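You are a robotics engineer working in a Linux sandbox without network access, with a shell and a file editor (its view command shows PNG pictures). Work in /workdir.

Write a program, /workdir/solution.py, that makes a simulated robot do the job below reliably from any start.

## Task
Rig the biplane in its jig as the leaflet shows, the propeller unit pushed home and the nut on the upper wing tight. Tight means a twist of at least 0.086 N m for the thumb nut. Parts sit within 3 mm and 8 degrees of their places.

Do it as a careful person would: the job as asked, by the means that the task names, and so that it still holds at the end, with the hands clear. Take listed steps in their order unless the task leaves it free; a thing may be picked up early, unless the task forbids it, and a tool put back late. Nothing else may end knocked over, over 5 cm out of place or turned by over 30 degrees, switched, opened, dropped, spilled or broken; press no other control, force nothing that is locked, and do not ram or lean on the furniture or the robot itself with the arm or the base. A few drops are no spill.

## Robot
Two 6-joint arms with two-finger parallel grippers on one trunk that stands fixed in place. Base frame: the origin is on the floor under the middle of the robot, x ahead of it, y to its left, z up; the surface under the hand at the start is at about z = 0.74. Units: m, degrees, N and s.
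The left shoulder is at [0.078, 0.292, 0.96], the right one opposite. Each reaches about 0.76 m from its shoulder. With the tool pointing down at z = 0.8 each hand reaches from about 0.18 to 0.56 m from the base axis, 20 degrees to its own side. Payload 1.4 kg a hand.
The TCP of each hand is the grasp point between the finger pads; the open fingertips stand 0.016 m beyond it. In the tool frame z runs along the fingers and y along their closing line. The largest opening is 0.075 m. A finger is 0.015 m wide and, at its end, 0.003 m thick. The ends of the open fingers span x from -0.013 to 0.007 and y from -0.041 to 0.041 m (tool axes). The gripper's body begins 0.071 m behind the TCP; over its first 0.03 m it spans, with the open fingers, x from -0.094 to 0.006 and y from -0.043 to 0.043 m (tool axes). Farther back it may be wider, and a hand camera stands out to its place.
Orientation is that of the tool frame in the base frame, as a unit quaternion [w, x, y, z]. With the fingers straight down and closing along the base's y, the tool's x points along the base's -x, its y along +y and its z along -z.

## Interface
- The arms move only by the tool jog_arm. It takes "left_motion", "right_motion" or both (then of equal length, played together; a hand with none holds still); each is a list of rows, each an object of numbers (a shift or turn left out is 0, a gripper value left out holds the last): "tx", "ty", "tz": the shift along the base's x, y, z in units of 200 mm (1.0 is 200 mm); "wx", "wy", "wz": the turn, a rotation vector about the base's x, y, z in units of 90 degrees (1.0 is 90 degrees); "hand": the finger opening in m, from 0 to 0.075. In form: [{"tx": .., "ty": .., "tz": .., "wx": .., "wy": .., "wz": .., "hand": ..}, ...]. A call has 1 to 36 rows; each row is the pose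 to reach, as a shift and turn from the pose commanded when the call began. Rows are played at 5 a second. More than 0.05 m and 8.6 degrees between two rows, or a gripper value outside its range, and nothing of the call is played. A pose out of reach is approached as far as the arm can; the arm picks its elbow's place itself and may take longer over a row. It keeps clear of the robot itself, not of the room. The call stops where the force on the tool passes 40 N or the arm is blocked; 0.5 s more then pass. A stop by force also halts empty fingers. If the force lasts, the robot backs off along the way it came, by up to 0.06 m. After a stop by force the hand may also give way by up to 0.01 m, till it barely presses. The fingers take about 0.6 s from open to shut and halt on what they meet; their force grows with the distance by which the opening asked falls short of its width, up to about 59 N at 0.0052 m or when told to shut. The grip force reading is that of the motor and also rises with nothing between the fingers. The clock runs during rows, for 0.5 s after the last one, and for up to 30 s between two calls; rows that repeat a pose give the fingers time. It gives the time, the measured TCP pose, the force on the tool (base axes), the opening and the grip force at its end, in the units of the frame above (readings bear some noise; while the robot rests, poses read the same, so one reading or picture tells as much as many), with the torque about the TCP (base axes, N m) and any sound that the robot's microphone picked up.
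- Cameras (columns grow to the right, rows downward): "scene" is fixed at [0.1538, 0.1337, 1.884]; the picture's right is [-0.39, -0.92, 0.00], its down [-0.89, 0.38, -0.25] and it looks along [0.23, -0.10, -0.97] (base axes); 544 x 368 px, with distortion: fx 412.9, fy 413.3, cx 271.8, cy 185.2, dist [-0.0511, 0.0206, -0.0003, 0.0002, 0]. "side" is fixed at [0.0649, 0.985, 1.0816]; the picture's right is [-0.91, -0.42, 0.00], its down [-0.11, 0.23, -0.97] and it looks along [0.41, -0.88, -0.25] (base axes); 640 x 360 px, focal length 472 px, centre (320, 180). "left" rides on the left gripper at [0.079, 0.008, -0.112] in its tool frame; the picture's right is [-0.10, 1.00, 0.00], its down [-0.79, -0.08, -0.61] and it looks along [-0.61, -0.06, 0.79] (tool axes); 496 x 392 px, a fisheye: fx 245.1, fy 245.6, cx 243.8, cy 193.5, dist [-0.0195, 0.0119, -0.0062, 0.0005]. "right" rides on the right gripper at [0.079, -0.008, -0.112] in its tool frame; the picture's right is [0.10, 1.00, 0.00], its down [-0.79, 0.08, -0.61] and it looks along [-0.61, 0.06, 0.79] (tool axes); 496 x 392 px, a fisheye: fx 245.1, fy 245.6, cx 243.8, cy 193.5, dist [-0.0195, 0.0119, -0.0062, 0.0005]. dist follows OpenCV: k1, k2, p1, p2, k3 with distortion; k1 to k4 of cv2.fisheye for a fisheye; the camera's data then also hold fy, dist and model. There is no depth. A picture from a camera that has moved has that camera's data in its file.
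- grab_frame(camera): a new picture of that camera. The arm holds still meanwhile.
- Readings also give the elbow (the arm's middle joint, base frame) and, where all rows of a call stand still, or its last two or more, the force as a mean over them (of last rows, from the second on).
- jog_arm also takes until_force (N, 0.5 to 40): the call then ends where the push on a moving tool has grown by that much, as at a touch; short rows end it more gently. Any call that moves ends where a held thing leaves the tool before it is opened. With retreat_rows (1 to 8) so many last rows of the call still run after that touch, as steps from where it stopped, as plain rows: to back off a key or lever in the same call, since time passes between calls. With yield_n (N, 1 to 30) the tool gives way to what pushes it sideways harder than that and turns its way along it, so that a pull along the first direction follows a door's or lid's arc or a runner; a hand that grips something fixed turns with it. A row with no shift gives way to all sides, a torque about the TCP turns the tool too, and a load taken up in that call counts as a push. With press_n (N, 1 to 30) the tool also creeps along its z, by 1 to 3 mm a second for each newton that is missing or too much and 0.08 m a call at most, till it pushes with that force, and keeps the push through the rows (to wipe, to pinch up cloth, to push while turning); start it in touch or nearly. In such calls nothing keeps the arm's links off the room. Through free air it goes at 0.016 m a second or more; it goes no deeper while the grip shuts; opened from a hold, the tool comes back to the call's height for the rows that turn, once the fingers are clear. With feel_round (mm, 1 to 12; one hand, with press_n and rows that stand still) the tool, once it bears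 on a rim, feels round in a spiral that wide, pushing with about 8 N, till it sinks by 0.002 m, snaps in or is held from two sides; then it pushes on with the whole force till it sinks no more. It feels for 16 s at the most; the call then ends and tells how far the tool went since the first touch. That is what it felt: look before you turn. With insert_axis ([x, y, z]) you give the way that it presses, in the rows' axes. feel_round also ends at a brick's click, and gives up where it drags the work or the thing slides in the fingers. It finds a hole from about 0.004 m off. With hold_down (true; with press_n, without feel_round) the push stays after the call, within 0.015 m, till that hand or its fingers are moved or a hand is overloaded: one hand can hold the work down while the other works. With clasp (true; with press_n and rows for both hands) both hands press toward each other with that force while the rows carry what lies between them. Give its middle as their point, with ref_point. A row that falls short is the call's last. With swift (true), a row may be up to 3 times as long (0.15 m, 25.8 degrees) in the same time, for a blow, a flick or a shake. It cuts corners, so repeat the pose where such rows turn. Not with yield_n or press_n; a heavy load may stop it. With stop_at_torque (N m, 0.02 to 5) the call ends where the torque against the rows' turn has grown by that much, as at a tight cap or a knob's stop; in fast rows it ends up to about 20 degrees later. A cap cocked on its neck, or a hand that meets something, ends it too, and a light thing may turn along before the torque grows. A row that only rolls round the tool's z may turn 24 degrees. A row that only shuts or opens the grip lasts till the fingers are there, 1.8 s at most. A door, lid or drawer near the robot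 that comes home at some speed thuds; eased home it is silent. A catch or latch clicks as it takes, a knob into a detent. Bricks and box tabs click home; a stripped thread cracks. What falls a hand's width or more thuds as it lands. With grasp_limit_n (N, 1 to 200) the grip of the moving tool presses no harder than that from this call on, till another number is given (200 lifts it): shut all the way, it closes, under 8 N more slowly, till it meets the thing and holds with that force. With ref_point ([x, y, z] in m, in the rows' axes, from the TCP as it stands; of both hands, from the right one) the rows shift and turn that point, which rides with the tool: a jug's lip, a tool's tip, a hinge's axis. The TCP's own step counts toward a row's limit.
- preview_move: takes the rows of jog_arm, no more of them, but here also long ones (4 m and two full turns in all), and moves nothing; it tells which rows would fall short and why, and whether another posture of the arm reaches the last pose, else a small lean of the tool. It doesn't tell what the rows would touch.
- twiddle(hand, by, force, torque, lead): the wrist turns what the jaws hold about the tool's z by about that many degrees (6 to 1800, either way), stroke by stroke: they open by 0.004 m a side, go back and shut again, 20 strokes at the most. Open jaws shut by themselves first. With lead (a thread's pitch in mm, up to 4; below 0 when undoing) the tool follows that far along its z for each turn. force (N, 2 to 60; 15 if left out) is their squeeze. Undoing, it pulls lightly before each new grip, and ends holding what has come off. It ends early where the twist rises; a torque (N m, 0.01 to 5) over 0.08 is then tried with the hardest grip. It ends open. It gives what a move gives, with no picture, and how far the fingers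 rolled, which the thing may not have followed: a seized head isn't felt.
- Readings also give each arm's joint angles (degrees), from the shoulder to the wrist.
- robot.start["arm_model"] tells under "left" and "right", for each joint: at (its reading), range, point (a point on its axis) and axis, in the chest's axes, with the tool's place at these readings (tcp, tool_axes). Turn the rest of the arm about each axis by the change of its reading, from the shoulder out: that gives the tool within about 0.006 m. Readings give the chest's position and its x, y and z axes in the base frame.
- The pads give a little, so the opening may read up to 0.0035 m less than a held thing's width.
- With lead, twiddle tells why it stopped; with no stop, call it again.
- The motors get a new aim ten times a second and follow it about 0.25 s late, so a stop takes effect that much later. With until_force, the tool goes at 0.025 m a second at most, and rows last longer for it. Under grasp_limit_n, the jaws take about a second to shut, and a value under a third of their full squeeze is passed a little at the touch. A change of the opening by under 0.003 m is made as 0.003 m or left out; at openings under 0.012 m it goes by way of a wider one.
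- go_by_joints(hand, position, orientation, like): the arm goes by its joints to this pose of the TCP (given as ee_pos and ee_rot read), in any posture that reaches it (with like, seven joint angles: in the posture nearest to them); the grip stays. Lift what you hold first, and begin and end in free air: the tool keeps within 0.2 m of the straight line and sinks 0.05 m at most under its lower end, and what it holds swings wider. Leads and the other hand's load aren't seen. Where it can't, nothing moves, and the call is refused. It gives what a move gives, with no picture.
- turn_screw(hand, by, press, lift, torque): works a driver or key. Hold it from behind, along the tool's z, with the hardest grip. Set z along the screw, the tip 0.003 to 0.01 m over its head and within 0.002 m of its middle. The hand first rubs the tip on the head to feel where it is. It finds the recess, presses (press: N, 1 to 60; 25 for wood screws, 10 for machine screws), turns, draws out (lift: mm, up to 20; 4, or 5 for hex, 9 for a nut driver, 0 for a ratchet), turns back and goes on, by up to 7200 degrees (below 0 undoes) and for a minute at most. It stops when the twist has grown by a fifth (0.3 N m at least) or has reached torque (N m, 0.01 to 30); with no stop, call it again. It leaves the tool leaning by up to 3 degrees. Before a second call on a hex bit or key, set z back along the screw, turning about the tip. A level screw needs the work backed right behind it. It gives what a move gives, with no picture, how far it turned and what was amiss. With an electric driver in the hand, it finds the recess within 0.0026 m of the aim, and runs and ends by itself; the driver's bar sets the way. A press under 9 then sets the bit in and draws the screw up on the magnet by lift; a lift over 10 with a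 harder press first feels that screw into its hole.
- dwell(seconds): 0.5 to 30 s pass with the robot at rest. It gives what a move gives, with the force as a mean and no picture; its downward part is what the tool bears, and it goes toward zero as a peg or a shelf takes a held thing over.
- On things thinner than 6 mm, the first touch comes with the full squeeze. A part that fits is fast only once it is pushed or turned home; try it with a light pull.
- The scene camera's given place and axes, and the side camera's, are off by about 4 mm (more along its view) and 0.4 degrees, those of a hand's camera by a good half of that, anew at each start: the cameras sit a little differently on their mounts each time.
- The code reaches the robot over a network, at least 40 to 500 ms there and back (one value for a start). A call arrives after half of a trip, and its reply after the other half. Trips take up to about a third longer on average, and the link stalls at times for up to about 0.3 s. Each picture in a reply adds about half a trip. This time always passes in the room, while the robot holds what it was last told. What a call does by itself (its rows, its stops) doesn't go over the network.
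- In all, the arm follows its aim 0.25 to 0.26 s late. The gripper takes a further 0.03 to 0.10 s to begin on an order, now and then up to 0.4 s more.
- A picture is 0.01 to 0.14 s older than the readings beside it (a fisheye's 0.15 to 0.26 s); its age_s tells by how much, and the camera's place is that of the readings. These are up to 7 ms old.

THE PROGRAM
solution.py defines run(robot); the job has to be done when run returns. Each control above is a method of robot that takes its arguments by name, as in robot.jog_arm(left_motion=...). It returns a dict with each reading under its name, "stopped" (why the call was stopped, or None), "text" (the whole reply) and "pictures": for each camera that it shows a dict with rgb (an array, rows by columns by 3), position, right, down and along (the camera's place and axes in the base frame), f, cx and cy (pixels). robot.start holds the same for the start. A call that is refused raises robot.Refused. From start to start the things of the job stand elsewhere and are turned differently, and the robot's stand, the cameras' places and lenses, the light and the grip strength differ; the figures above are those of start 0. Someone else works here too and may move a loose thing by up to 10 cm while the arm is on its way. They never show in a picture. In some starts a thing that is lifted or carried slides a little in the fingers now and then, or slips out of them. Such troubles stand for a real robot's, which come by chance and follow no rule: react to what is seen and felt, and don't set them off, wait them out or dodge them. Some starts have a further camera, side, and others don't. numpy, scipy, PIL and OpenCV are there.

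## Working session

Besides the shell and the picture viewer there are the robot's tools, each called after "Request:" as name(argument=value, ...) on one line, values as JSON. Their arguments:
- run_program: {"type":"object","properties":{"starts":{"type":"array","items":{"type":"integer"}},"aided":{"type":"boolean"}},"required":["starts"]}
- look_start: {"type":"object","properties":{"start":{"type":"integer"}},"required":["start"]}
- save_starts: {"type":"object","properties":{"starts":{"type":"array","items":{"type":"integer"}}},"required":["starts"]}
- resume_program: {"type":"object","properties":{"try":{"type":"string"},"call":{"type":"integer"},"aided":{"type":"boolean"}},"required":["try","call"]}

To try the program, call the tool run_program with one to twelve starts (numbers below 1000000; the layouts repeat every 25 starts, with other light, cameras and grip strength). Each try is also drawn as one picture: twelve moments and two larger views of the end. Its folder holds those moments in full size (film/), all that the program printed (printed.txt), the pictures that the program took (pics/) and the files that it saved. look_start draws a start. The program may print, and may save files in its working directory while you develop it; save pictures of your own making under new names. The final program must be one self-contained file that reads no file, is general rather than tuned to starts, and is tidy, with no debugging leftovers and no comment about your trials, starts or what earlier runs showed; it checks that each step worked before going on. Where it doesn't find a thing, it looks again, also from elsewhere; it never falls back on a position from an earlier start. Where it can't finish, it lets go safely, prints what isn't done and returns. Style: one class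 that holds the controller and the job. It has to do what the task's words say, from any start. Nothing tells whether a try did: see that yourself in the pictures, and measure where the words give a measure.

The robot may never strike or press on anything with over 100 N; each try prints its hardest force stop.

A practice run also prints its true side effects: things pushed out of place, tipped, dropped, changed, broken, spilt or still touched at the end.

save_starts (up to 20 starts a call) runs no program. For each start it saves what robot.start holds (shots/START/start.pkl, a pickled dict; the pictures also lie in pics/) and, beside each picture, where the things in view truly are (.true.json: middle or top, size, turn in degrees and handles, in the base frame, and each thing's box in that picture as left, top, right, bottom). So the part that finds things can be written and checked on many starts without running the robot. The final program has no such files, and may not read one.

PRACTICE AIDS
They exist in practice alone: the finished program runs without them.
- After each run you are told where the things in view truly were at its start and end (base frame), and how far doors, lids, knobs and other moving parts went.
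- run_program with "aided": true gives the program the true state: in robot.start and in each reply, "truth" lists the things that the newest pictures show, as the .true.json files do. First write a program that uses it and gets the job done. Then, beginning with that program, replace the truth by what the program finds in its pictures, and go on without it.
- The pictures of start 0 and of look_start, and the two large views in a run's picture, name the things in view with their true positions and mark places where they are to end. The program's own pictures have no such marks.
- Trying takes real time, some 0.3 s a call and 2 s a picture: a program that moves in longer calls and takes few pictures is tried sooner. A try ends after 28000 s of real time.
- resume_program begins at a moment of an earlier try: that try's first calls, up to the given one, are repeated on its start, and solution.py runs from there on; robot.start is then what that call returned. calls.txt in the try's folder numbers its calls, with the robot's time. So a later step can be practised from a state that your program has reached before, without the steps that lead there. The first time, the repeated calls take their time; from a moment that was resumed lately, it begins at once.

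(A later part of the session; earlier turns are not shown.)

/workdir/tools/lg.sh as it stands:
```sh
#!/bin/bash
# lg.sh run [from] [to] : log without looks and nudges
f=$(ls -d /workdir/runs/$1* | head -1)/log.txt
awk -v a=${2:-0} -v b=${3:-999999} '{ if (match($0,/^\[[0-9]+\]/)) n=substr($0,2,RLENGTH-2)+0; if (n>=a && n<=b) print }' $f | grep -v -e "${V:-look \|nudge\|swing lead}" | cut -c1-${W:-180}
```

```bash
cd /workdir; cp -r src /tmp/src_046; for d in runs/046_start*; do echo "== $d: $(grep -E "MARK (fitted|stock|tight|end)" $d/log.txt | sed -E 's/\[([0-9]+)\] MARK (fitted )?([a-z]+( wing| strut)?) .*/\3@\1/' | tr '\n' ' ')"; grep -E "TROUBLE|STOP|SOUND|REFUSED|DISPLACED" $d/log.txt | cut -c1-150; done
```

```text
== runs/046_start400: stock@26 lower wing@137 fuselage@198 tailplane@329 fin@407 propeller@493 pylon@556 left strut@629 right strut@697 upper wing@764 nut@821 tight@989 end@1022 
[260] STOP jog_arm out of reach
== runs/046_start402: stock@29 lower wing@145 fuselage@203 tailplane@313 fin@446 propeller@521 pylon@588 left strut@653 right strut@755 upper wing@902 nut@955 tight@1109 end@1117 
[75] STOP jog_arm stopped in row 9 (right hand): the held thing left the tool; the commanded pose is now the measured one
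[76] TROUBLE the lower wing slipped out of the fingers
[375] TROUBLE the fin didn't go in
[848]     DISPLACED upper wing gaps [-0.59  2.34  5.78 -0.59  2.41  5.82 -0.38  2.43  8.29 -0.8   2.32  3.31] rot [-2.38 -0.13  0.2 ] doubt 0.41
[848] TROUBLE the upper wing isn't home
== runs/046_start403: stock@25 lower wing@111 fuselage@162 tailplane@273 fin@338 propeller@398 pylon@470 left strut@540 right strut@616 upper wing@698 nut@753 tight@946 end@973 
== runs/046_start404: stock@29 lower wing@142 fuselage@201 tailplane@275 fin@349 propeller@439 pylon@822 left strut@893 right strut@964 upper wing@1031 nut@1085 tight@1248 end@1259 
== runs/046_start405: stock@25 lower wing@128 fuselage@187 tailplane@251 fin@319 propeller@380 pylon@429 left strut@486 right strut@561 upper wing@610 nut@663 tight@829 end@860 
== runs/046_start411: stock@26 lower wing@112 fuselage@160 tailplane@235 fin@318 propeller@409 pylon@473 left strut@530 right strut@626 upper wing@706 nut@1009 propeller@1493 end@2867 
[880] TROUBLE the nut didn't go in
[890] TROUBLE there is no way to the seat of the nut
[1356] TROUBLE the nut isn't tight
[1371]     DISPLACED propeller gaps [-14.85  18.64 -44.83 -14.76  -5.36 -45.05] rot [-178.39   -0.54  -13.73] doubt 0.59
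[1820] TROUBLE the nut isn't tight
[2180] TROUBLE the nut isn't tight
[2539] TROUBLE the nut isn't tight
[2866] TROUBLE the nut isn't tight
== runs/046_start413: stock@25 lower wing@97 fuselage@148 tailplane@247 fin@315 propeller@381 pylon@431 left strut@489 right strut@562 upper wing@618 nut@674 tight@845 end@854 
== runs/046_start416: stock@29 lower wing@95 fuselage@158 tailplane@258 fin@338 propeller@457 pylon@508 left strut@563 right strut@628 upper wing@687 nut@741 tight@894 end@920 
== runs/046_start418: stock@25 lower wing@122 fuselage@179 tailplane@242 fin@308 propeller@408 pylon@483 left strut@547 right strut@611 upper wing@663 nut@711 tight@842 end@852 
== runs/046_start421: stock@25 lower wing@127 fuselage@179 tailplane@279 fuselage@566 fuselage@699 tailplane@1008 fin@1061 propeller@1149 pylon@1206 left strut@1332 right strut@1414 upper wing@1497 nut@1563 tight@2156 end@2189 
[206] STOP jog_arm stopped in row 3 (left hand): the held thing left the tool; the commanded pose is now the measured one
[400] TROUBLE the fin didn't go in
[491] TROUBLE the fin didn't go in
[503]     DISPLACED fuselage gaps [ 1.72  0.02  4.79  2.12 -0.16  0.44] rot [ 0.01  2.89 -0.12] doubt 0.34
[639] TROUBLE the fin didn't go in
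[652]     DISPLACED fuselage gaps [ 1.84 -1.72  4.68  2.18  0.51  0.63] rot [0.05 2.7  1.49] doubt 0.30
[929] TROUBLE the fin didn't go in
[942]     DISPLACED tailplane gaps [-0.15 -1.11  1.53 -0.65 -4.27  5.51] rot [-0.95 -8.77 -7.08] doubt 0.58
[1733] STOP jog_arm stopped in row 25 (right hand): the held thing left the tool; the commanded pose is now the measured one
[1736] TROUBLE the fingers lost the nut
[1779] STOP jog_arm stopped in row 17 (right hand): the held thing left the tool; the commanded pose is now the measured one
[1782] TROUBLE the fingers lost the nut
[1907] STOP jog_arm stopped in row 20 (right hand): the held thing left the tool; the commanded pose is now the measured one
[1910] TROUBLE the fingers lost the nut
== runs/046_start422: stock@26 lower wing@98 fuselage@150 tailplane@255 fin@401 propeller@475 pylon@552 left strut@630 right strut@698 upper wing@1606 nut@1658 tight@1828 end@1838 
[348] TROUBLE the fin didn't go in
[963] TROUBLE the upper wing didn't go in
[1195] TROUBLE the upper wing didn't go in
[1391] TROUBLE the upper wing didn't go in
[1517]     DISPLACED upper wing gaps [ 0.32 -0.03  2.01  0.32 -0.09  2.08  0.09  0.03  5.24  0.56 -0.15 -1.15] rot [-3.05 -0.2  -0.22] doubt 0.59
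[1517] TROUBLE the upper wing isn't home
== runs/046_start424: stock@28 lower wing@160 fuselage@227 tailplane@344 fuselage@500 fin@613 propeller@675 pylon@730 left strut@788 right strut@855 upper wing@914 nut@992 tight@1149 end@1177 
[8] STOP jog_arm out of reach
[291] STOP jog_arm out of reach
[422] TROUBLE the fin didn't go in
[434]     DISPLACED fuselage gaps [-0.22 -5.3   3.04 -0.21 -2.04  2.46] rot [-11.45   0.17   0.88] doubt 0.26
[500] TROUBLE there is no way to the seat of the fin
```

```bash
cd /workdir && grep -E "stroke|stance" runs/046_start411/log.txt | cut -c1-130 | head -64; V='nudge|look|swing|miss|settle' tools/lg.sh 046_start411 706 1010 | cut -c1-170
```

```text
[1009] stance right [ 43.26  43.35 -20.81  55.48  -4.25  32.57]
[1017] MARK stance clock 1718.8 cpu 302 20:50:38
[1021] stroke 16 twist 0.034 width 17.8 nut [-0.65 -0.67 -7.81] tip [-1.2   0.27 -2.34]
[1028] stroke 16 twist 0.057 width 18.9 nut [-0.26 -0.26 -7.78] tip [ 0.34 -0.35 -1.29]
[1035] stroke 16 twist 0.036 width 19.1 nut [-0.13  0.04 -7.86] tip [ 0.78 -0.45 -0.36]
[1043] stroke 16 twist 0.055 width 17.8 nut [-0.12  0.22 -8.1 ] tip [ 0.23 -0.57  0.82]
[1049] stroke 16 twist 0.041 width 19.2 nut [-0.26  0.43 -8.38] tip [-0.53 -0.52 -0.96]
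[1056] stroke 16 twist 0.041 width 18.0 nut [ 0.09  0.45 -8.55] tip [-0.61 -0.37  0.3 ]
[1065] stroke 16 twist 0.054 width 19.2 nut [-0.03  0.65 -8.61] tip [ 0.55 -0.23 -0.64]
[1072] stroke 16 twist 0.054 width 17.8 nut [-0.11  0.62 -8.88] tip [-1.   -0.68  0.55]
[1079] stroke 16 twist 0.048 width 17.8 nut [ 0.09  0.63 -9.09] tip [-1.24  0.13 -0.36]
[1086] stroke 16 twist 0.060 width 17.8 nut [ 0.35  0.57 -9.26] tip [-0.41 -0.6   0.37]
[1092] stroke 17 twist 0.063 width 19.1 nut [ 0.3   0.89 -9.14] tip [-0.61 -0.98 -0.66]
[1103] stroke 17 twist 0.076 width 17.8 nut [ 0.24  0.87 -9.29] tip [-0.45 -0.31  0.79]
[1109] stroke 17 twist 0.058 width 19.1 nut [ 0.26  0.91 -9.35] tip [-0.89 -0.46 -0.55]
[1120] stroke 17 twist 0.025 width 17.8 nut [ 0.43  1.1  -9.16] tip [ 1.08 -0.54  1.25]
[1129] stroke 17 twist 0.033 width 19.2 nut [ 0.01  1.04 -9.38] tip [ 0.49 -1.53 -2.11]
[1135] stroke 17 twist 0.029 width 18.0 nut [ 0.47  1.14 -9.26] tip [-1.06 -0.35 -0.29]
[1143] stroke 17 twist 0.052 width 19.1 nut [ 0.56  1.19 -9.36] tip [-0.58 -0.73  0.45]
[1150] stroke 17 twist 0.033 width 18.0 nut [ 0.38  1.17 -9.48] tip [-1.27 -0.31 -0.49]
[1157] stroke 17 twist 0.047 width 19.1 nut [ 0.35  0.91 -9.84] tip [-0.33 -1.11  0.86]
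[1164] stroke 17 twist 0.064 width 18.0 nut [ 0.36  1.03 -9.58] tip [ 0.53 -0.56 -0.46]
[1170] stroke 18 twist 0.032 width 17.8 nut [ 0.4   1.34 -9.44] tip [-0.92  0.34  0.26]
[1178] stroke 18 twist 0.032 width 19.1 nut [ 0.29  1.52 -9.61] tip [-0.29 -0.47  0.32]
[1189] stroke 18 twist 0.007 width 17.8 nut [ 0.43  1.29 -9.9 ] tip [ 0.37 -0.4   1.54]
[1197] stroke 18 twist 0.050 width 17.8 nut [ 0.24  1.52 -9.84] tip [-0.65 -0.45 -2.6 ]
[1203] stroke 18 twist 0.059 width 19.2 nut [ 0.38  1.55 -9.79] tip [-0.26  0.14 -1.41]
[1209] stroke 18 twist 0.068 width 18.3 nut [ 0.76  1.22 -9.78] tip [-1.05 -0.22 -0.34]
[1220] stroke 18 twist 0.034 width 17.8 nut [ 0.96  1.19 -9.9 ] tip [ 0.46 -0.32  1.08]
[1227] stroke 18 twist 0.077 width 18.0 nut [ 0.84  1.32 -9.85] tip [-0.94 -0.07  0.17]
[1235] stroke 18 twist 0.061 width 17.8 nut [ 0.65  1.19 -9.85] tip [-0.14 -0.33  0.81]
[1246] stroke 18 twist -0.015 width 18.9 nut [ 0.98  1.28 -9.91] tip [-0.12 -0.69 -3.3 ]
[1251] stroke 19 twist 0.037 width 18.9 nut [ 1.    1.49 -9.92] tip [-0.24 -0.29 -1.87]
[1256] stroke 19 twist 0.059 width 17.8 nut [ 1.1   1.58 -9.85] tip [ 0.68 -0.37 -0.24]
[1267] stroke 19 twist 0.038 width 18.7 nut [ 1.31  1.6  -9.86] tip [-0.33 -0.55  0.81]
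[1277] stroke 19 twist 0.039 width 18.7 nut [ 0.97  1.58 -9.95] tip [ 0.34 -0.22 -0.27]
[1283] stroke 19 twist 0.078 width 17.8 nut [ 0.77  1.58 -9.98] tip [ 1.12 -0.63  1.21]
[1291] stroke 19 twist 0.067 width 18.7 nut [ 1.02  1.54 -9.72] tip [ 0.95 -0.24 -1.64]
[1296] stroke 19 twist 0.027 width 18.9 nut [ 1.05  1.45 -9.82] tip [ 0.39  0.09 -0.6 ]
[1302] stroke 19 twist 0.010 width 17.8 nut [ 1.17  1.53 -9.89] tip [0.23 0.05 1.2 ]
[1311] stroke 19 twist 0.036 width 19.1 nut [ 1.09  1.55 -9.87] tip [ 0.44  0.49 -1.54]
[1316] stroke 19 twist 0.043 width 18.4 nut [ 1.08  1.54 -9.79] tip [ 0.63 -0.3   0.01]
[1327] stroke 20 twist 0.024 width 17.8 nut [ 0.91  1.48 -9.75] tip [ 1.33 -0.06  1.1 ]
[1334] stroke 20 twist 0.045 width 19.1 nut [ 0.88  1.48 -9.69] tip [ 1.42 -0.73  1.27]
[1342] stroke 20 twist 0.022 width 17.8 nut [ 0.85  1.53 -9.73] tip [ 0.04  0.54 -0.8 ]
[1347] stroke 20 twist 0.009 width 19.1 nut [ 0.88  1.25 -9.95] tip [-0.14 -0.    0.16]
[1353] stroke 20 twist 0.005 width 18.0 nut [ 0.58  1.47 -9.75] tip [ 0.14  0.53 -2.18]
[1493] stance left [-38.93  43.8  -20.67  61.18   5.25 -31.87]
[1498] MARK stance clock 2919.2 cpu 368 21:15:24
[1501] stroke 16 twist 0.030 width 17.8 nut [ 0.76  0.25 -8.88] tip [-0.36  1.2   0.1 ]
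[1508] stroke 16 twist -0.002 width 19.1 nut [ 0.82  0.19 -8.94] tip [0.75 2.3  0.94]
[1515] stroke 16 twist 0.012 width 17.8 nut [ 0.72  0.04 -9.18] tip [-0.84  1.82  2.  ]
[1522] stroke 16 twist 0.011 width 19.1 nut [ 0.59  0.12 -9.21] tip [0.1  1.73 2.11]
[1533] stroke 16 twist 0.036 width 17.8 nut [ 0.59  0.05 -9.32] tip [ 0.15 -0.29  2.79]
[1542] stroke 16 twist -0.016 width 19.1 nut [ 0.6   0.01 -9.43] tip [-0.01  1.03  1.7 ]
[1552] stroke 16 twist 0.009 width 17.8 nut [ 0.79  0.03 -9.41] tip [-0.42  0.97  2.81]
[1558] stroke 16 twist 0.057 width 19.1 nut [ 0.63  0.01 -9.66] tip [0.08 0.47 1.51]
[1564] stroke 16 twist 0.009 width 17.8 nut [ 0.77  0.02 -9.76] tip [-0.84  2.18  2.09]
[1570] stroke 16 twist 0.016 width 19.1 nut [ 0.82  0.14 -9.73] tip [-1.05  2.05  1.16]
[1577] stroke 17 twist 0.039 width 18.4 nut [ 0.92  0.31 -9.71] tip [0.04 0.71 1.96]
[1583] stroke 17 twist 0.007 width 18.7 nut [ 1.03  0.34 -9.77] tip [ 0.24 -0.39  1.65]
[1590] stroke 17 twist 0.018 width 19.1 nut [ 1.04  0.31 -9.92] tip [-0.61  1.57  2.41]
[1600] stroke 17 twist 0.026 width 17.8 nut [ 1.15  0.45 -9.91] tip [-0.09  0.34  2.97]
[1608] stroke 17 twist 0.005 width 19.2 nut [  1.13   0.34 -10.01] tip [-0.12  0.04  0.89]
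[706] look right q 0.55 jig 7/0.73 LW 29/0.59 tai 23/0.52 fin 17/0.71 LS 4/0.30 RS 3/0.35 fus 62/0.50 pro 32/0.67 UW 61/0.82
[706]     confirm upper wing gaps [-0.89 -0.71  0.11 -0.89 -0.78  0.08 -1.11 -0.75 -0.1  -0.68 -0.75  0.29] rot [ 0.18  0.1  -0.21] doubt 0.68
[706] MARK fitted upper wing clock 1202.5 cpu 221 20:36:49
[709] look right q 0.59 jig 62/0.45 LW 30/0.45 tai 7/0.39 fin 11/0.78 RS 25/0.54 UW 22/0.80 fus 66/0.54 pro 15/0.54 pyl 3/0.45 nut 25/0.33
[711] look right q 0.58 jig 71/0.41 LW 29/0.43 tai 6/0.28 fin 11/0.74 RS 15/0.65 UW 12/0.68 fus 72/0.47 pro 16/0.57 pyl 3/0.53 nut 22/0.29
[711] search nut right True [  72.94 -280.56   -0.09  -37.49   -4.26    6.37]
[714] refit nut 0.32 -> 0.47 [ -2.55  -1.    -2.71   2.45   2.18 -12.29]
[714] look right q 0.67 jig 30/0.33 LW 21/0.43 nut 28/0.47
[715] look right q 0.67 jig 30/0.32 LW 21/0.43 nut 22/0.41
[715] inspect nut True [  70.61 -281.04   -2.23  -49.57   -1.23    9.83] doubt 3.0
[715] plan nut right seat 3.1 lean 4 5 at [ 0.   0.  11.2] 3.6s
[720] look right q 0.81 nut 30/0.42
[721] settle right True [-0.14  0.31 -1.35  0.11 -0.18  0.02] in 1
[722] refit nut 0.32 -> 0.43 [ 0.63 -0.54  0.19  1.58 -0.8  -0.49]
[722] look right q 0.74 nut 26/0.43
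[724]       nudge [ 0.   0.   0.   0.2 -0.2  0. ] got [ 0.07 -0.02  0.01  0.11 -0.28  0.02]
[724] settle right True [-0.43 -0.06 -0.79  0.42  0.02 -0.17] in 2
[725] refit nut 0.33 -> 0.54 [-0.3  -0.   -3.29  9.09  3.24 -4.19]
[725] look right q 0.74 nut 26/0.54
[728] look right q 0.80 nut 19/0.43
[728] take nut True width 17.5 force 27.8 off plan [ 0.07 -2.53 -6.31 15.54 -2.14  0.29]
[730] look right q 0.69 jig 70/0.62 LW 39/0.49 tai 41/0.64 fin 20/0.78 LS 5/0.62 RS 3/0.41 UW 108/0.76 fus 95/0.63 pro 74/0.69 nut 21/0.43
[733] look right q 0.68 jig 68/0.64 LW 39/0.50 tai 40/0.55 fin 20/0.76 LS 4/0.76 RS 3/0.38 UW 108/0.78 fus 95/0.57 pro 73/0.67 nut 20/0.46
[734] look left q 0.69 jig 81/0.63 LW 81/0.72 tai 14/0.57 fin 23/0.74 LS 17/0.56 UW 95/0.78 fus 63/0.60 pro 9/0.71 nut 11/0.27
[734] MARK ready nut clock 1275.5 cpu 232 20:38:11
[735] look right q 0.67 jig 67/0.65 LW 39/0.48 tai 41/0.53 fin 21/0.77 LS 4/0.66 RS 3/0.42 UW 108/0.77 fus 95/0.56 pro 73/0.67 nut 21/0.47
[736] look left q 0.69 jig 81/0.62 LW 81/0.72 tai 14/0.57 fin 23/0.75 LS 17/0.58 UW 94/0.79 fus 63/0.61 pro 9/0.73 nut 11/0.25
[736]     miss 4.81 gaps [-2.43  4.5  15.68] rot [2.68 1.57 0.21] doubt 1.00
[738] look right q 0.67 jig 68/0.68 LW 42/0.46 tai 48/0.58 fin 22/0.80 LS 5/0.56 RS 3/0.47 UW 100/0.77 fus 98/0.56 pro 71/0.67 nut 22/0.40
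[739] refit nut 0.41 -> 0.56 [-1.44  0.92  0.3   0.28  1.42  0.03]
[739] look left q 0.68 jig 82/0.62 LW 81/0.71 tai 13/0.58 fin 23/0.70 LS 18/0.61 UW 94/0.78 fus 62/0.58 pro 9/0.71 nut 11/0.56
[739]     miss 0.93 gaps [ 1.3   0.47 11.75] rot [ 0.98  0.74 -0.18] doubt 0.91
[740]   swing lead 2.35 [-0.06  0.14  0.18 -0.21  0.09 -0.01] sunk 1.87
[742] look right q 0.66 jig 67/0.60 LW 45/0.46 tai 49/0.53 fin 22/0.78 LS 8/0.47 RS 3/0.32 UW 104/0.79 fus 96/0.56 pro 72/0.67 nut 22/0.43
[743] look left q 0.68 jig 81/0.62 LW 80/0.73 tai 13/0.50 fin 23/0.70 LS 18/0.66 UW 93/0.78 fus 62/0.58 pro 9/0.70 nut 11/0.51
[743]     miss 1.17 gaps [ 0.84 -0.2   8.63] rot [1.41 2.16 0.35] doubt 0.58
[745] look right q 0.67 jig 70/0.64 LW 53/0.47 tai 46/0.59 fin 21/0.80 LS 9/0.42 RS 3/0.47 UW 104/0.79 fus 96/0.56 pro 72/0.67 nut 22/0.39
[746] look left q 0.68 jig 81/0.62 LW 80/0.72 tai 13/0.53 fin 23/0.71 LS 18/0.73 UW 93/0.77 fus 62/0.56 pro 9/0.73 nut 11/0.45
[746]     miss 0.71 gaps [1.02 0.17 7.36] rot [ 0.16 -0.43  0.08] doubt 0.56
[747]       nudge [ 0.    0.    0.    0.    0.19 -0.1 ] got [ 0.05  0.02 -0.03 -0.03  0.16 -0.08]
[748] look right q 0.66 jig 71/0.64 LW 54/0.44 tai 46/0.60 fin 21/0.80 LS 11/0.45 RS 3/0.51 UW 102/0.79 fus 95/0.56 pro 72/0.68 pyl 3/0.77 nut 21/0.38
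[749] look left q 0.69 jig 81/0.63 LW 79/0.72 tai 13/0.54 fin 23/0.74 LS 23/0.69 UW 92/0.78 fus 61/0.57 pro 9/0.74 nut 11/0.39
[749]     miss 0.36 gaps [0.69 0.32 7.32] rot [ 0.18 -0.33  0.19] doubt 0.58
[750]   swing lead 2.34 [ 0.    0.1   0.12 -0.11  0.    0.01] sunk 1.31
[751]   swing lead 2.64 [ 0.04  0.58  0.21  0.01 -0.04 -0.01] sunk 5.21
[752]   swing lead 2.94 [ 0.02  0.58  0.21 -0.1  -0.01 -0.03] sunk 5.24
[753]   swing lead 3.24 [ 0.02  0.73  0.08 -0.   -0.01  0.01] sunk 5.84
[755] refit nut 0.24 -> 0.40 [ 1.74  0.78  0.94  4.2  -2.16 -0.07]
[755] look right q 0.66 jig 63/0.61 LW 59/0.51 tai 45/0.61 fin 21/0.80 LS 11/0.45 RS 4/0.42 UW 106/0.79 fus 94/0.55 pro 76/0.67 pyl 3/0.71 nut 25/0.40
[756] look left q 0.68 jig 80/0.62 LW 80/0.72 tai 14/0.57 fin 23/0.74 LS 25/0.71 UW 97/0.76 fus 61/0.57 pro 8/0.72 nut 9/0.56
[756]     swung gaps [0.05 2.47 5.29] rot [ 3.66 -0.9   0.95] doubt 0.88
[759] look right q 0.64 jig 61/0.49 LW 62/0.52 tai 45/0.58 fin 21/0.80 LS 10/0.38 RS 4/0.43 UW 107/0.79 fus 91/0.56 pro 79/0.63 pyl 4/0.60 nut 24/0.41
[760] look left q 0.67 jig 80/0.61 LW 80/0.73 tai 14/0.62 fin 23/0.69 LS 24/0.72 UW 95/0.73 fus 61/0.56 pro 9/0.63 nut 8/0.65
[760]     shaken gaps [-1.4   3.63  4.38] rot [ 3.06 -0.41  1.58] doubt 0.81
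[762] look right q 0.66 jig 70/0.66 LW 52/0.49 tai 46/0.58 fin 23/0.78 LS 9/0.52 RS 3/0.44 UW 103/0.75 fus 103/0.56 pro 67/0.69 nut 25/0.35
[763] look left q 0.69 jig 79/0.63 LW 80/0.71 tai 13/0.63 fin 22/0.74 LS 25/0.70 UW 94/0.79 fus 66/0.61 pro 10/0.65 nut 8/0.61
[763]     miss 2.17 gaps [ 1.91 -0.42 13.48] rot [ 0.04 -0.21  0.42] doubt 0.79
[764]   swing lead 2.38 [-0.04  0.28  0.16 -0.12  0.06  0.01] sunk 2.82
[766] look right q 0.66 jig 71/0.61 LW 52/0.45 tai 46/0.60 fin 23/0.79 LS 9/0.50 RS 4/0.45 UW 104/0.75 fus 104/0.57 pro 68/0.68 nut 26/0.37
[767] look left q 0.69 jig 80/0.65 LW 78/0.73 tai 12/0.62 fin 22/0.70 LS 25/0.71 UW 92/0.78 fus 65/0.59 pro 9/0.72 nut 9/0.68
[767]     miss 1.91 gaps [ 1.78 -0.41 11.49] rot [-0.38  0.11  0.81] doubt 0.78
[768]       nudge [0.   0.   0.   0.   0.53 0.82] got [-0.    0.02 -0.99  0.1   0.41  0.97]
[769] look right q 0.66 jig 72/0.62 LW 38/0.47 tai 47/0.61 fin 23/0.77 LS 9/0.47 RS 3/0.41 UW 103/0.76 fus 106/0.56 pro 67/0.69 nut 25/0.35
[770] look left q 0.70 jig 80/0.65 LW 78/0.73 tai 12/0.63 fin 22/0.68 LS 25/0.72 UW 92/0.78 fus 65/0.58 pro 9/0.74 nut 9/0.49
[770]     miss 3.13 gaps [ 3.98  3.77 15.49] rot [ 0.48 -0.63  0.05] doubt 0.77
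[771]   swing lead 2.43 [-0.03  0.88  0.12 -0.14 -0.    0.02] sunk 7.12
[773] look right q 0.66 jig 70/0.64 LW 48/0.48 tai 47/0.52 fin 23/0.78 LS 11/0.39 RS 4/0.53 UW 103/0.76 fus 106/0.58 pro 70/0.69 nut 26/0.35
[774] look left q 0.69 jig 80/0.64 LW 78/0.72 tai 12/0.64 fin 22/0.70 LS 25/0.70 UW 92/0.78 fus 67/0.59 pro 9/0.77 nut 8/0.55
[774]     miss 4.20 gaps [ 4.11  3.88 10.76] rot [ 0.3  -0.36  0.11] doubt 0.76
[776] look right q 0.65 jig 73/0.65 LW 54/0.46 tai 46/0.55 fin 23/0.79 LS 9/0.35 RS 3/0.35 UW 105/0.75 fus 105/0.57 pro 69/0.69 pyl 3/0.77 nut 26/0.34
[777] look left q 0.70 jig 80/0.66 LW 78/0.72 tai 12/0.63 fin 22/0.71 LS 25/0.68 UW 92/0.78 fus 67/0.61 pro 9/0.77 nut 8/0.63
[777]     miss 2.37 gaps [-0.31 -0.7  11.2 ] rot [-0.77  0.92  1.05] doubt 0.76
[779] look right q 0.65 jig 70/0.64 LW 48/0.47 tai 47/0.56 fin 23/0.77 LS 11/0.34 RS 3/0.33 UW 100/0.75 fus 105/0.57 pro 70/0.71 nut 26/0.35
[780] look left q 0.69 jig 80/0.64 LW 77/0.73 tai 12/0.64 fin 22/0.72 LS 25/0.69 UW 92/0.78 fus 68/0.60 pro 9/0.78 nut 9/0.57
[780]     miss 0.77 gaps [ 1.29  0.62 11.29] rot [-0.13 -0.1  -0.96] doubt 0.76
[781]       nudge [0.   0.   0.   0.   0.2  0.23] got [-0.03 -0.03  0.05  0.01  0.32  0.21]
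[782] look right q 0.67 jig 71/0.69 LW 48/0.46 tai 47/0.58 fin 23/0.80 LS 11/0.41 RS 3/0.63 UW 100/0.78 fus 104/0.57 pro 70/0.70 nut 25/0.35
[783] look left q 0.69 jig 80/0.63 LW 77/0.73 tai 12/0.67 fin 22/0.71 LS 25/0.69 UW 92/0.78 fus 67/0.59 pro 9/0.79 nut 9/0.59
[783]     miss 0.36 gaps [ 0.7   1.23 11.05] rot [ 0.03  0.03 -0.98] doubt 0.76
[784]   swing lead 2.43 [ 0.    0.14  0.11 -0.16 -0.01 -0.1 ] sunk 1.51
[785]   swing lead 2.73 [ 0.07  0.66  0.17 -0.11 -0.02 -0.01] sunk 5.68
[786]   swing lead 3.03 [ 0.05  0.69  0.16 -0.14 -0.02 -0.08] sunk 5.92
[787]   swing lead 3.33 [ 0.09  0.77  0.18 -0.11 -0.02 -0.09] sunk 6.60
[788]   swing lead 3.63 [ 0.08  0.86  0.06 -0.21 -0.03 -0.05] sunk 6.78
[789]   swing lead 3.93 [ 0.    1.16 -0.27  0.15  0.06 -0.12] sunk 7.64
[790]   swing lead 4.23 [ 0.01  1.25 -0.36  0.06  0.07 -0.13] sunk 7.98
[791]   swing lead 4.53 [ 0.06  1.54 -0.57  0.46  0.06 -0.11] sunk 9.23
[792]   swing lead 4.83 [ 0.1   1.66 -0.66  0.56  0.06 -0.12] sunk 9.67
[794] look right q 0.51 jig 52/0.43 LW 58/0.38 tai 46/0.25 fin 22/0.43 LS 12/0.03 RS 3/0.41 UW 99/0.58 fus 102/0.41 pro 80/0.61 pyl 4/0.44 nut 25/0.36
[795] refit upper wing 0.12 -> 0.68 [ 1.   -0.99  1.48  1.56 -0.15  1.06]
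[795] reseat upper wing 0.68 0.68 [ 0.45 -1.78  1.49  0.45 -1.51  1.51  1.35 -1.61 -0.28 -0.44 -1.68  3.29]
[795] refit fuselage 0.28 -> 0.43 [-0.13 -0.13  2.13  2.61  1.04  0.18]
[795] reseat fuselage 0.43 0.48 [-0.37 -0.75  2.65 -0.18 -0.22  0.83]
[795] reseat propeller 0.53 0.53 [-0.72  0.6  -2.73 -0.63  0.6  -2.92]
[795] refit nut 0.42 -> 0.58 [ 0.39 -0.37  0.82 -0.62 -0.49  0.03]
[795] look left q 0.44 jig 81/0.65 LW 80/0.67 tai 12/0.07 fin 22/0.53 LS 24/0.66 UW 87/0.68 fus 74/0.48 pro 9/0.53 nut 10/0.58
[795]     swung gaps [-2.08  2.15 -0.43] rot [-3.68 -0.81 -1.31] doubt 1.36
[798] refit upper wing 0.28 -> 0.79 [-1.48  0.04 -3.64 -4.98 -1.95 -0.62]
[798] reseat upper wing 0.79 0.79 [-0.97 -1.8  -2.55 -0.98 -1.71 -1.92 -0.78 -1.65  1.16 -1.16 -1.85 -5.63]
< truncated lines 164-234 >
...857] look right q 0.64 jig 46/0.50 LW 66/0.54 fin 21/0.77 LS 10/0.51 RS 5/0.55 UW 98/0.80 fus 111/0.50 pro 77/0.69 pyl 4/0.71 tai 50/0.47 nut 24/0.28
[858] look left q 0.64 jig 78/0.62 LW 67/0.74 tai 11/0.51 fin 22/0.68 LS 24/0.71 UW 91/0.61 fus 58/0.52 pro 9/0.74 nut 10/0.55
[858]     lowered gaps [ 0.44 -7.06 -1.94] rot [-0.83  0.45  0.16] doubt 0.90
[861] look right q 0.64 jig 47/0.58 LW 65/0.52 tai 49/0.49 fin 22/0.77 LS 13/0.45 RS 5/0.44 UW 102/0.79 fus 107/0.52 pro 75/0.71 pyl 4/0.76 nut 24/0.32
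[862] look left q 0.67 jig 78/0.64 LW 67/0.75 tai 11/0.36 fin 22/0.72 LS 24/0.69 UW 91/0.74 fus 61/0.55 pro 8/0.77 nut 10/0.39
[862]     shaken gaps [ 1.85 -7.13 -1.18] rot [-1.21  0.51  0.83] doubt 0.91
[864] look right q 0.65 jig 53/0.57 LW 55/0.52 tai 47/0.53 fin 21/0.79 LS 10/0.59 RS 4/0.45 UW 96/0.79 fus 107/0.50 pro 71/0.72 pyl 4/0.72 nut 25/0.28
[865] look left q 0.67 jig 78/0.61 LW 65/0.76 tai 10/0.47 fin 22/0.69 LS 24/0.70 UW 96/0.71 fus 60/0.55 pro 8/0.80 nut 9/0.50
[865]     lowered gaps [4.2  0.77 3.35] rot [ 0.85 -0.69 -0.35] doubt 0.90
[868] look right q 0.64 jig 49/0.56 LW 67/0.48 tai 48/0.48 fin 23/0.76 LS 11/0.52 RS 5/0.51 UW 102/0.79 fus 106/0.53 pro 79/0.70 pyl 4/0.79 nut 25/0.35
[869] look left q 0.66 jig 76/0.62 LW 66/0.75 tai 10/0.50 fin 23/0.73 LS 24/0.71 UW 92/0.71 fus 58/0.49 pro 8/0.76 nut 11/0.36
[869]     shaken gaps [ 2.67 -2.72 -2.1 ] rot [-0.4   0.29  0.08] doubt 0.91
[871] look right q 0.59 jig 50/0.54 LW 65/0.46 tai 47/0.25 fin 24/0.70 LS 12/0.55 RS 4/0.50 UW 104/0.76 fus 107/0.47 pro 79/0.66 pyl 4/0.69 nut 26/0.32
[872] look left q 0.62 jig 77/0.64 LW 65/0.73 tai 12/0.33 fin 23/0.65 LS 24/0.57 UW 95/0.68 fus 56/0.38 pro 7/0.71 nut 11/0.42
[872]     lowered gaps [ 2.18 -2.71 -1.94] rot [ 0.04  0.77 -0.26] doubt 0.91
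[875] look right q 0.62 jig 49/0.50 LW 66/0.48 tai 46/0.48 fin 24/0.75 LS 14/0.46 RS 5/0.39 UW 105/0.76 fus 106/0.54 pro 79/0.69 pyl 4/0.69 nut 23/0.35
[876] look left q 0.66 jig 77/0.61 LW 66/0.72 tai 12/0.39 fin 25/0.72 LS 23/0.68 UW 94/0.74 fus 55/0.52 pro 7/0.79 nut 12/0.49
[876]     shaken gaps [ 2.76 -2.84 -2.33] rot [-0.43  0.29 -0.14] doubt 0.90
[878] look right q 0.63 jig 49/0.54 LW 62/0.51 tai 46/0.48 fin 23/0.78 LS 13/0.45 RS 4/0.51 UW 106/0.79 fus 108/0.50 pro 78/0.69 pyl 4/0.59 nut 25/0.36
[879] look left q 0.65 jig 77/0.63 LW 63/0.76 tai 12/0.51 fin 22/0.74 LS 23/0.68 UW 96/0.69 fus 56/0.45 pro 7/0.74 nut 9/0.37
[879]     lowered gaps [ 2.17 -2.79 -1.13] rot [ 0.66  0.72 -0.19] doubt 0.91
[880] TROUBLE the nut didn't go in
[880] MARK trouble clock 1451.1 cpu 264 20:44:15
[885] look left q 0.78 jig 33/0.51 LW 25/0.72 tai 26/0.87 fin 26/0.81 LS 6/0.69 UW 60/0.77 fus 67/0.80 pro 29/0.79
[890] look right q 0.56 jig 81/0.56 LW 78/0.54 tai 30/0.43 fin 15/0.70 RS 19/0.42 UW 79/0.79 fus 78/0.43 pro 26/0.57 nut 23/0.26
[890]     confirm upper wing gaps [ 0.2  -0.21  0.06  0.2  -0.09  0.04  0.59 -0.15  0.42 -0.19 -0.15 -0.32] rot [-0.35  0.08  0.37] doubt 0.28
[890]     confirm propeller gaps [-0.67 -0.16 -0.04 -0.71 -0.16  0.18] rot [ 1.02 -3.19  0.16] doubt 0.32
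[890]     confirm fin gaps [-0.07 -0.12 -0.35 -0.07 -0.12 -0.48] rot [-0.92  0.65  0.  ] doubt 0.27
[890]     confirm lower wing gaps [ 0.1  -0.6  -0.08  0.02 -0.6  -0.1 ] rot [-0.01 -0.07  0.04] doubt 0.26
[890] TROUBLE there is no way to the seat of the nut
[890] MARK trouble clock 1492.8 cpu 268 20:45:03
[893] look left q 0.69 jig 59/0.72 LW 71/0.66 tai 22/0.55 fin 3/0.74 LS 12/0.54 UW 84/0.83 fus 81/0.58 pro 33/0.72 pyl 3/0.49 nut 5/0.15
[897] look right q 0.57 jig 35/0.62 LW 72/0.58 tai 32/0.49 fin 15/0.79 RS 16/0.49 UW 101/0.73 fus 88/0.45 pro 51/0.61 pyl 5/0.38 nut 24/0.33
[897]     confirm upper wing gaps [ 0.35 -0.07  0.11  0.35 -0.    0.08  0.59 -0.04  0.35  0.12 -0.04 -0.15] rot [-0.24  0.1   0.22] doubt 0.42
[897]     confirm propeller gaps [-0.84 -0.09 -0.13 -0.93 -0.09  0.02] rot [ 0.72 -3.26  0.39] doubt 0.35
[897]     confirm fin gaps [-0.11 -0.11 -0.3  -0.11 -0.12 -0.43] rot [-1.    0.63 -0.07] doubt 0.36
[897]     confirm lower wing gaps [-0.22 -0.41 -0.16 -0.34 -0.42 -0.35] rot [-0.1   0.09  0.06] doubt 0.33
[897] set_aside nut
[899] look right q 0.59 LW 7/0.78 nut 26/0.19
[901]       nudge [ 0.25  0.    0.    0.   -0.78 -0.38] got [ 0.23  0.02 -0.14  0.14 -0.98 -0.44]
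[902]       nudge [ 0.22  0.    0.    0.   -0.46  0.24] got [ 0.11 -0.01  0.    0.01 -0.41  0.17]
[903]       nudge [ 0.19  0.    0.    0.   -0.26  0.  ] got [ 0.07 -0.01 -0.   -0.01 -0.22 -0.07]
[904]       nudge [0.   0.   0.   0.   0.31 0.21] got [-0.04 -0.   -0.01 -0.01  0.18  0.19]
[905]       nudge [ 0.2   0.    0.    0.   -0.33  0.  ] got [ 0.1  -0.01 -0.01  0.   -0.36 -0.01]
[905] settle right False [-0.81  0.68 -1.69  0.95  1.43  0.16] in 6
[909] refit nut 0.21 -> 0.53 [ 1.59 -2.42 -7.36 -2.62 -0.18  7.49]
[909] look right q 0.60 LW 20/0.77 UW 13/0.76 nut 22/0.53
[909] put_down nut True [-114.64  194.76   -4.82  175.26    2.17    3.19]
[913] look left q 0.61 jig 62/0.53 LW 30/0.56 LS 7/0.47 RS 3/0.30 UW 11/0.50 fus 53/0.41 pro 21/0.64 pyl 6/0.56 nut 24/0.57
[913] search nut left True [-114.01  192.58   -3.61 -178.01    0.69    3.32]
[915] look left q 0.74 jig 71/0.61 LW 30/0.74 tai 20/0.78 fin 12/0.76 UW 33/0.80 fus 24/0.80 pro 16/0.80 nut 25/0.61
[915] inspect nut True [-113.88  193.21   -3.4  -176.38    0.41    3.19] doubt 0.9
[915] plan nut left seat 2.7 lean 0 3 at [ 0.   0.  11.2] 4.1s
[917] look left q 0.60 jig 70/0.46 LW 39/0.55 tai 13/0.47 fin 6/0.69 UW 13/0.60 fus 60/0.49 pro 19/0.64 pyl 6/0.31 nut 23/0.49
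[917] inspect nut True [-114.09  193.12   -3.42 -175.56   -0.16    3.32] doubt 0.9
[917] plan nut left seat 2.7 lean 1 4 at [ 0.    0.   11.19] 4.3s
[920] look left q 0.66 jig 41/0.58 LW 31/0.71 tai 25/0.72 fin 15/0.79 LS 11/0.54 UW 32/0.70 nut 24/0.54
[921] settle left True [0.96 0.13 0.58 0.11 0.08 0.19] in 1
[922] look left q 0.69 jig 42/0.59 LW 35/0.68 tai 14/0.74 fin 10/0.77 LS 18/0.53 UW 39/0.79 fus 5/0.82 nut 24/0.65
[923] settle left True [ 0.62 -0.03  0.06 -0.16 -0.26 -0.09] in 1
[924] look left q 0.66 jig 44/0.61 LW 48/0.67 tai 5/0.71 LS 19/0.53 UW 53/0.71 fus 19/0.66 nut 23/0.59
[927] look left q 0.69 jig 46/0.58 LW 39/0.69 tai 23/0.70 fin 14/0.80 LS 15/0.57 UW 38/0.80 nut 23/0.63
[927] take nut True width 18.9 force 29.3 off plan [ 0.22 -0.56 -0.16  1.65  0.03 -0.03]
[929] look left q 0.76 jig 39/0.68 LW 18/0.66 tai 19/0.80 fin 5/0.83 LS 5/0.78 RS 5/0.62 UW 93/0.77 fus 76/0.69 pro 30/0.84 nut 23/0.42
[932] look left q 0.74 jig 39/0.68 LW 18/0.65 tai 19/0.78 fin 6/0.85 LS 5/0.82 RS 5/0.61 UW 93/0.77 fus 76/0.69 pro 30/0.82 nut 23/0.49
[934] look right q 0.61 jig 61/0.53 LW 78/0.54 tai 24/0.61 fin 12/0.68 RS 11/0.40 UW 86/0.82 fus 83/0.45 pro 35/0.68 pyl 4/0.58 nut 8/0.35
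[934] MARK ready nut clock 1609.8 cpu 288 20:47:14
[935] look left q 0.75 jig 39/0.69 LW 18/0.66 tai 19/0.80 fin 6/0.85 LS 5/0.74 RS 5/0.69 UW 93/0.77 fus 76/0.69 pro 28/0.82 nut 23/0.49
[936] look right q 0.62 jig 60/0.53 LW 78/0.55 tai 24/0.56 fin 10/0.66 RS 13/0.44 UW 86/0.82 fus 83/0.47 pro 35/0.67 pyl 4/0.59 nut 8/0.38
[936]     miss 2.90 gaps [-1.04 -3.13 15.81] rot [-0.86  0.23  0.55] doubt 0.88
[937]   swing lead 2.12 [ 0.05  0.32  0.03  0.02  0.01 -0.04] sunk 2.52
[938]   swing lead 2.42 [ 0.05  0.34  0.04  0.01  0.01 -0.04] sunk 2.69
[939]   swing lead 2.72 [ 0.07  0.91  0.01 -0.   -0.01 -0.03] sunk 6.80
[941] look left q 0.74 jig 41/0.65 LW 17/0.66 tai 19/0.79 fin 5/0.78 LS 5/0.76 RS 4/0.53 UW 97/0.78 fus 75/0.69 pro 28/0.82 nut 23/0.45
[942] look right q 0.61 jig 60/0.53 LW 79/0.55 tai 24/0.57 fin 11/0.67 RS 13/0.49 UW 83/0.82 fus 83/0.44 pro 35/0.66 pyl 4/0.57 nut 11/0.46
[942]     miss 2.27 gaps [-1.2  -1.74 11.05] rot [-0.44  0.36  0.56] doubt 0.52
[944] look left q 0.74 jig 44/0.68 LW 18/0.61 tai 18/0.78 fin 6/0.85 LS 5/0.80 RS 5/0.57 UW 95/0.78 fus 71/0.70 pro 29/0.81 nut 22/0.46
[945] look right q 0.61 jig 60/0.51 LW 79/0.54 tai 24/0.57 fin 12/0.68 RS 12/0.42 UW 84/0.82 fus 83/0.45 pro 34/0.68 pyl 4/0.57 nut 10/0.43
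[945]     miss 0.42 gaps [ 1.36 -1.4  11.72] rot [ 0.06 -0.15 -1.13] doubt 0.53
[946]   swing lead 2.13 [-0.06  0.14  0.03 -0.01  0.09  0.01] sunk 1.15
[948] look left q 0.74 jig 45/0.68 LW 18/0.62 tai 18/0.77 fin 6/0.84 LS 5/0.77 RS 4/0.58 UW 95/0.78 fus 71/0.69 pro 29/0.81 nut 22/0.45
[949] look right q 0.61 jig 60/0.52 LW 79/0.56 tai 24/0.58 fin 12/0.67 RS 11/0.47 UW 83/0.82 fus 83/0.42 pro 34/0.68 pyl 4/0.57 nut 9/0.50
[949]     miss 0.47 gaps [ 1.37 -1.34 11.4 ] rot [ 0.27 -0.21 -1.13] doubt 0.47
[950]       nudge [ 0.    0.    0.    0.   -0.09 -0.29] got [-0.09  0.03 -0.05  0.05 -0.1  -0.28]
[951] look left q 0.74 jig 44/0.69 LW 17/0.63 tai 18/0.78 fin 5/0.86 LS 5/0.78 RS 3/0.37 UW 93/0.77 fus 71/0.71 pro 29/0.81 nut 22/0.46
[952] look right q 0.61 jig 59/0.52 LW 79/0.54 tai 24/0.60 fin 13/0.64 RS 11/0.46 UW 83/0.82 fus 82/0.43 pro 34/0.68 pyl 4/0.56 nut 9/0.53
[952]     miss 0.32 gaps [ 1.11 -1.49 11.49] rot [ 0.25 -0.21 -0.87] doubt 0.45
[953]   swing lead 2.13 [ 0.01  0.2  -0.02  0.    0.    0.01] sunk 1.44
[954]   swing lead 2.43 [ 0.02  0.52 -0.   -0.02  0.03  0.  ] sunk 3.82
[955]   swing lead 2.73 [-0.01  0.89 -0.06  0.06  0.03  0.01] sunk 6.35
[956]   swing lead 3.03 [ 0.    1.19 -0.05  0.06  0.02 -0.  ] sunk 8.67
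[957]   swing lead 3.33 [ 0.05  1.29 -0.12  0.08  0.04  0.01] sunk 9.07
[958]   swing lead 3.63 [ 0.05  2.08 -0.11  0.08  0.03 -0.  ] sunk 15.00
[960] look left q 0.69 jig 51/0.67 LW 20/0.59 tai 20/0.70 fin 3/0.87 LS 6/0.70 RS 4/0.54 UW 95/0.72 fus 78/0.67 pro 28/0.76 nut 23/0.50
[961] look right q 0.59 jig 59/0.56 LW 80/0.58 tai 24/0.36 fin 12/0.39 RS 12/0.44 UW 79/0.77 fus 77/0.44 pro 34/0.66 pyl 4/0.61 nut 7/0.50
[961]     swung gaps [-0.5   0.99 -3.66] rot [ 1.78  1.78 -0.8 ] doubt 0.44
[964] look left q 0.73 jig 51/0.68 LW 20/0.63 tai 21/0.82 fin 5/0.84 LS 7/0.75 RS 4/0.52 UW 96/0.77 fus 79/0.70 pro 27/0.78 nut 21/0.58
[965] look right q 0.61 jig 60/0.54 LW 79/0.55 tai 24/0.59 fin 11/0.64 RS 12/0.42 UW 79/0.79 fus 74/0.43 pro 34/0.68 pyl 3/0.74 nut 5/0.38
[965]     shaken gaps [ 0.69  0.2  -6.13] rot [ 1.6   1.27 -0.19] doubt 0.44
[967] look left q 0.74 jig 44/0.65 LW 18/0.63 tai 18/0.81 fin 5/0.84 LS 5/0.74 RS 4/0.52 UW 94/0.77 fus 73/0.71 pro 28/0.81 nut 22/0.44
[968] look right q 0.62 jig 60/0.55 LW 78/0.55 tai 24/0.61 fin 14/0.67 RS 12/0.42 UW 83/0.82 fus 79/0.43 pro 34/0.69 pyl 3/0.72 nut 10/0.56
[968]     miss 0.95 gaps [ 0.59 -2.18 11.19] rot [-0.36  0.08 -0.12] doubt 0.43
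[969]       nudge [ 0.    0.    0.    0.    0.26 -0.23] got [-0.04  0.01 -0.01 -0.    0.1  -0.11]
[970] look left q 0.74 jig 44/0.68 LW 17/0.64 tai 18/0.77 fin 5/0.80 LS 5/0.71 RS 4/0.55 UW 94/0.76 fus 73/0.70 pro 28/0.81 nut 23/0.44
[971] look right q 0.62 jig 59/0.54 LW 78/0.56 tai 24/0.59 fin 13/0.67 RS 12/0.43 UW 83/0.82 fus 79/0.44 pro 34/0.69 pyl 3/0.69 nut 10/0.57
[971]     miss 0.81 gaps [ 0.56 -2.   11.32] rot [-0.22  0.01  0.02] doubt 0.42
[972]       nudge [0.   0.   0.   0.   0.23 0.  ] got [-0.01 -0.01 -0.   -0.01  0.16 -0.01]
[973] look left q 0.74 jig 45/0.67 LW 17/0.65 tai 19/0.78 fin 7/0.85 LS 5/0.76 RS 4/0.59 UW 94/0.77 fus 72/0.71 pro 28/0.80 nut 21/0.43
[974] look right q 0.62 jig 58/0.54 LW 78/0.57 tai 24/0.58 fin 13/0.68 RS 11/0.42 UW 83/0.83 fus 79/0.44 pro 34/0.69 pyl 3/0.70 nut 10/0.48
[974]     miss 0.37 gaps [ 0.95 -1.72 11.56] rot [-0.22 -0.13  0.  ] doubt 0.42
[975]   swing lead 2.14 [ 0.    0.63 -0.05  0.03  0.01 -0.01] sunk 4.46
[976]   swing lead 2.44 [-0.05  0.63 -0.   -0.02  0.02 -0.02] sunk 4.66
[977]   swing lead 2.74 [ 0.03  1.09 -0.09  0.04  0.02  0.  ] sunk 7.70
[978]   swing lead 3.04 [ 0.03  1.16 -0.06  0.05  0.01 -0.01] sunk 8.41
[979]   swing lead 3.34 [ 0.02  1.18 -0.06  0.04  0.01 -0.01] sunk 8.49
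[980]   swing lead 3.64 [ 0.03  1.39 -0.18  0.13  0.11 -0.01] sunk 9.51
[981]   swing lead 3.94 [ 0.03  2.16 -0.1   0.05  0.12 -0.01] sunk 15.61
[983] look left q 0.68 jig 51/0.63 LW 20/0.58 tai 21/0.70 fin 4/0.86 LS 6/0.73 RS 4/0.51 UW 96/0.70 fus 79/0.68 pro 29/0.73 nut 22/0.51
[984] look right q 0.60 jig 59/0.55 LW 79/0.58 tai 24/0.39 fin 13/0.50 RS 12/0.40 UW 80/0.78 fus 75/0.43 pro 34/0.68 pyl 3/0.68 nut 7/0.54
[984]     swung gaps [-0.38  1.05 -4.22] rot [1.42 1.79 0.03] doubt 0.41
[987] look left q 0.72 jig 50/0.68 LW 21/0.61 tai 21/0.80 fin 6/0.85 LS 7/0.75 RS 4/0.51 UW 97/0.76 fus 77/0.68 pro 27/0.80 nut 21/0.59
[988] look right q 0.62 jig 59/0.56 LW 78/0.58 tai 24/0.61 fin 14/0.65 RS 12/0.45 UW 80/0.79 fus 73/0.44 pro 34/0.70 pyl 4/0.69 nut 3/0.08
[988]     shaken gaps [ 0.59  0.29 -6.07] rot [1.39 1.26 0.46] doubt 0.42
[990] look left q 0.74 jig 44/0.68 LW 18/0.63 tai 19/0.78 fin 7/0.84 LS 5/0.78 RS 4/0.53 UW 94/0.78 fus 74/0.69 pro 28/0.81 nut 22/0.42
[991] look right q 0.62 jig 58/0.56 LW 79/0.58 tai 24/0.57 fin 13/0.66 RS 12/0.40 UW 83/0.80 fus 80/0.44 pro 34/0.68 pyl 3/0.70 nut 9/0.51
[991]     miss 0.46 gaps [ 0.78 -0.93 10.7 ] rot [-0.25  0.01 -0.27] doubt 0.43
[992]       nudge [0.   0.   0.   0.   0.   0.46] got [ 0.01  0.01 -0.02  0.    0.02  0.4 ]
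[993] look left q 0.73 jig 44/0.67 LW 18/0.62 tai 18/0.77 fin 5/0.82 LS 5/0.80 RS 4/0.49 UW 94/0.77 fus 72/0.69 pro 28/0.79 nut 22/0.44
[994] look right q 0.62 jig 58/0.55 LW 79/0.56 tai 24/0.60 fin 13/0.66 LS 3/0.43 RS 12/0.47 UW 83/0.81 fus 80/0.46 pro 34/0.68 pyl 3/0.70 nut 9/0.50
[994]     miss 0.26 gaps [ 0.89 -1.16 10.72] rot [-0.36 -0.12 -0.69] doubt 0.42
[995]   swing lead 2.15 [-0.01  0.51 -0.06  0.03  0.03  0.  ] sunk 3.53
[996]   swing lead 2.45 [ 0.03  0.51 -0.02 -0.03  0.04  0.01] sunk 3.64
[997]   swing lead 2.75 [ 0.    1.11 -0.05  0.02 -0.01 -0.  ] sunk 8.09
[998]   swing lead 3.05 [ 0.03  1.22 -0.1   0.07  0.01  0.  ] sunk 8.62
[999]   swing lead 3.35 [ 0.03  1.34 -0.04  0.01  0.03  0.01] sunk 9.78
[1001] look left q 0.73 jig 48/0.66 LW 20/0.61 tai 20/0.81 fin 4/0.84 LS 6/0.77 RS 4/0.62 UW 96/0.77 fus 76/0.71 pro 28/0.79 nut 23/0.42
[1002] look right q 0.62 jig 58/0.55 LW 78/0.58 tai 24/0.54 fin 13/0.67 RS 12/0.42 UW 81/0.82 fus 76/0.46 pro 34/0.68 pyl 3/0.73 nut 8/0.57
[1002]     swung gaps [0.05 0.53 1.46] rot [ 0.47  1.09 -0.61] doubt 0.41
[1002] MARK entered nut clock 1684.1 cpu 299 20:49:47
[1004] look left q 0.73 jig 52/0.65 LW 21/0.60 tai 21/0.80 fin 5/0.85 LS 6/0.77 RS 4/0.43 UW 97/0.77 fus 76/0.71 pro 27/0.79 nut 22/0.51
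[1005] look right q 0.61 jig 58/0.55 LW 79/0.58 tai 24/0.60 fin 13/0.66 RS 12/0.41 UW 80/0.79 fus 76/0.42 pro 34/0.69 pyl 3/0.66 nut 8/0.49
[1005]     lowered gaps [ 0.47  0.13 -1.77] rot [0.02 0.28 0.08] doubt 0.41
[1005] MARK inserted nut clock 1686.9 cpu 299 20:50:01
[1008] look left q 0.75 jig 42/0.67 LW 18/0.67 tai 20/0.80 fin 7/0.85 LS 5/0.80 RS 3/0.49 UW 90/0.77 fus 69/0.72 pro 31/0.81 nut 30/0.69
[1009] look right q 0.61 jig 58/0.55 LW 79/0.60 tai 24/0.61 fin 13/0.66 LS 3/0.53 RS 12/0.46 UW 90/0.82 fus 75/0.45 pro 34/0.68 pyl 3/0.65 nut 18/0.19
[1009]     confirm nut gaps [ 0.43  0.58 -5.86] rot [0.43 0.5  0.05] doubt 0.61
[1009] MARK fitted nut clock 1691.5 cpu 300 20:50:08
[1009] stance right [ 43.26  43.35 -20.81  55.48  -4.25  32.57]
```

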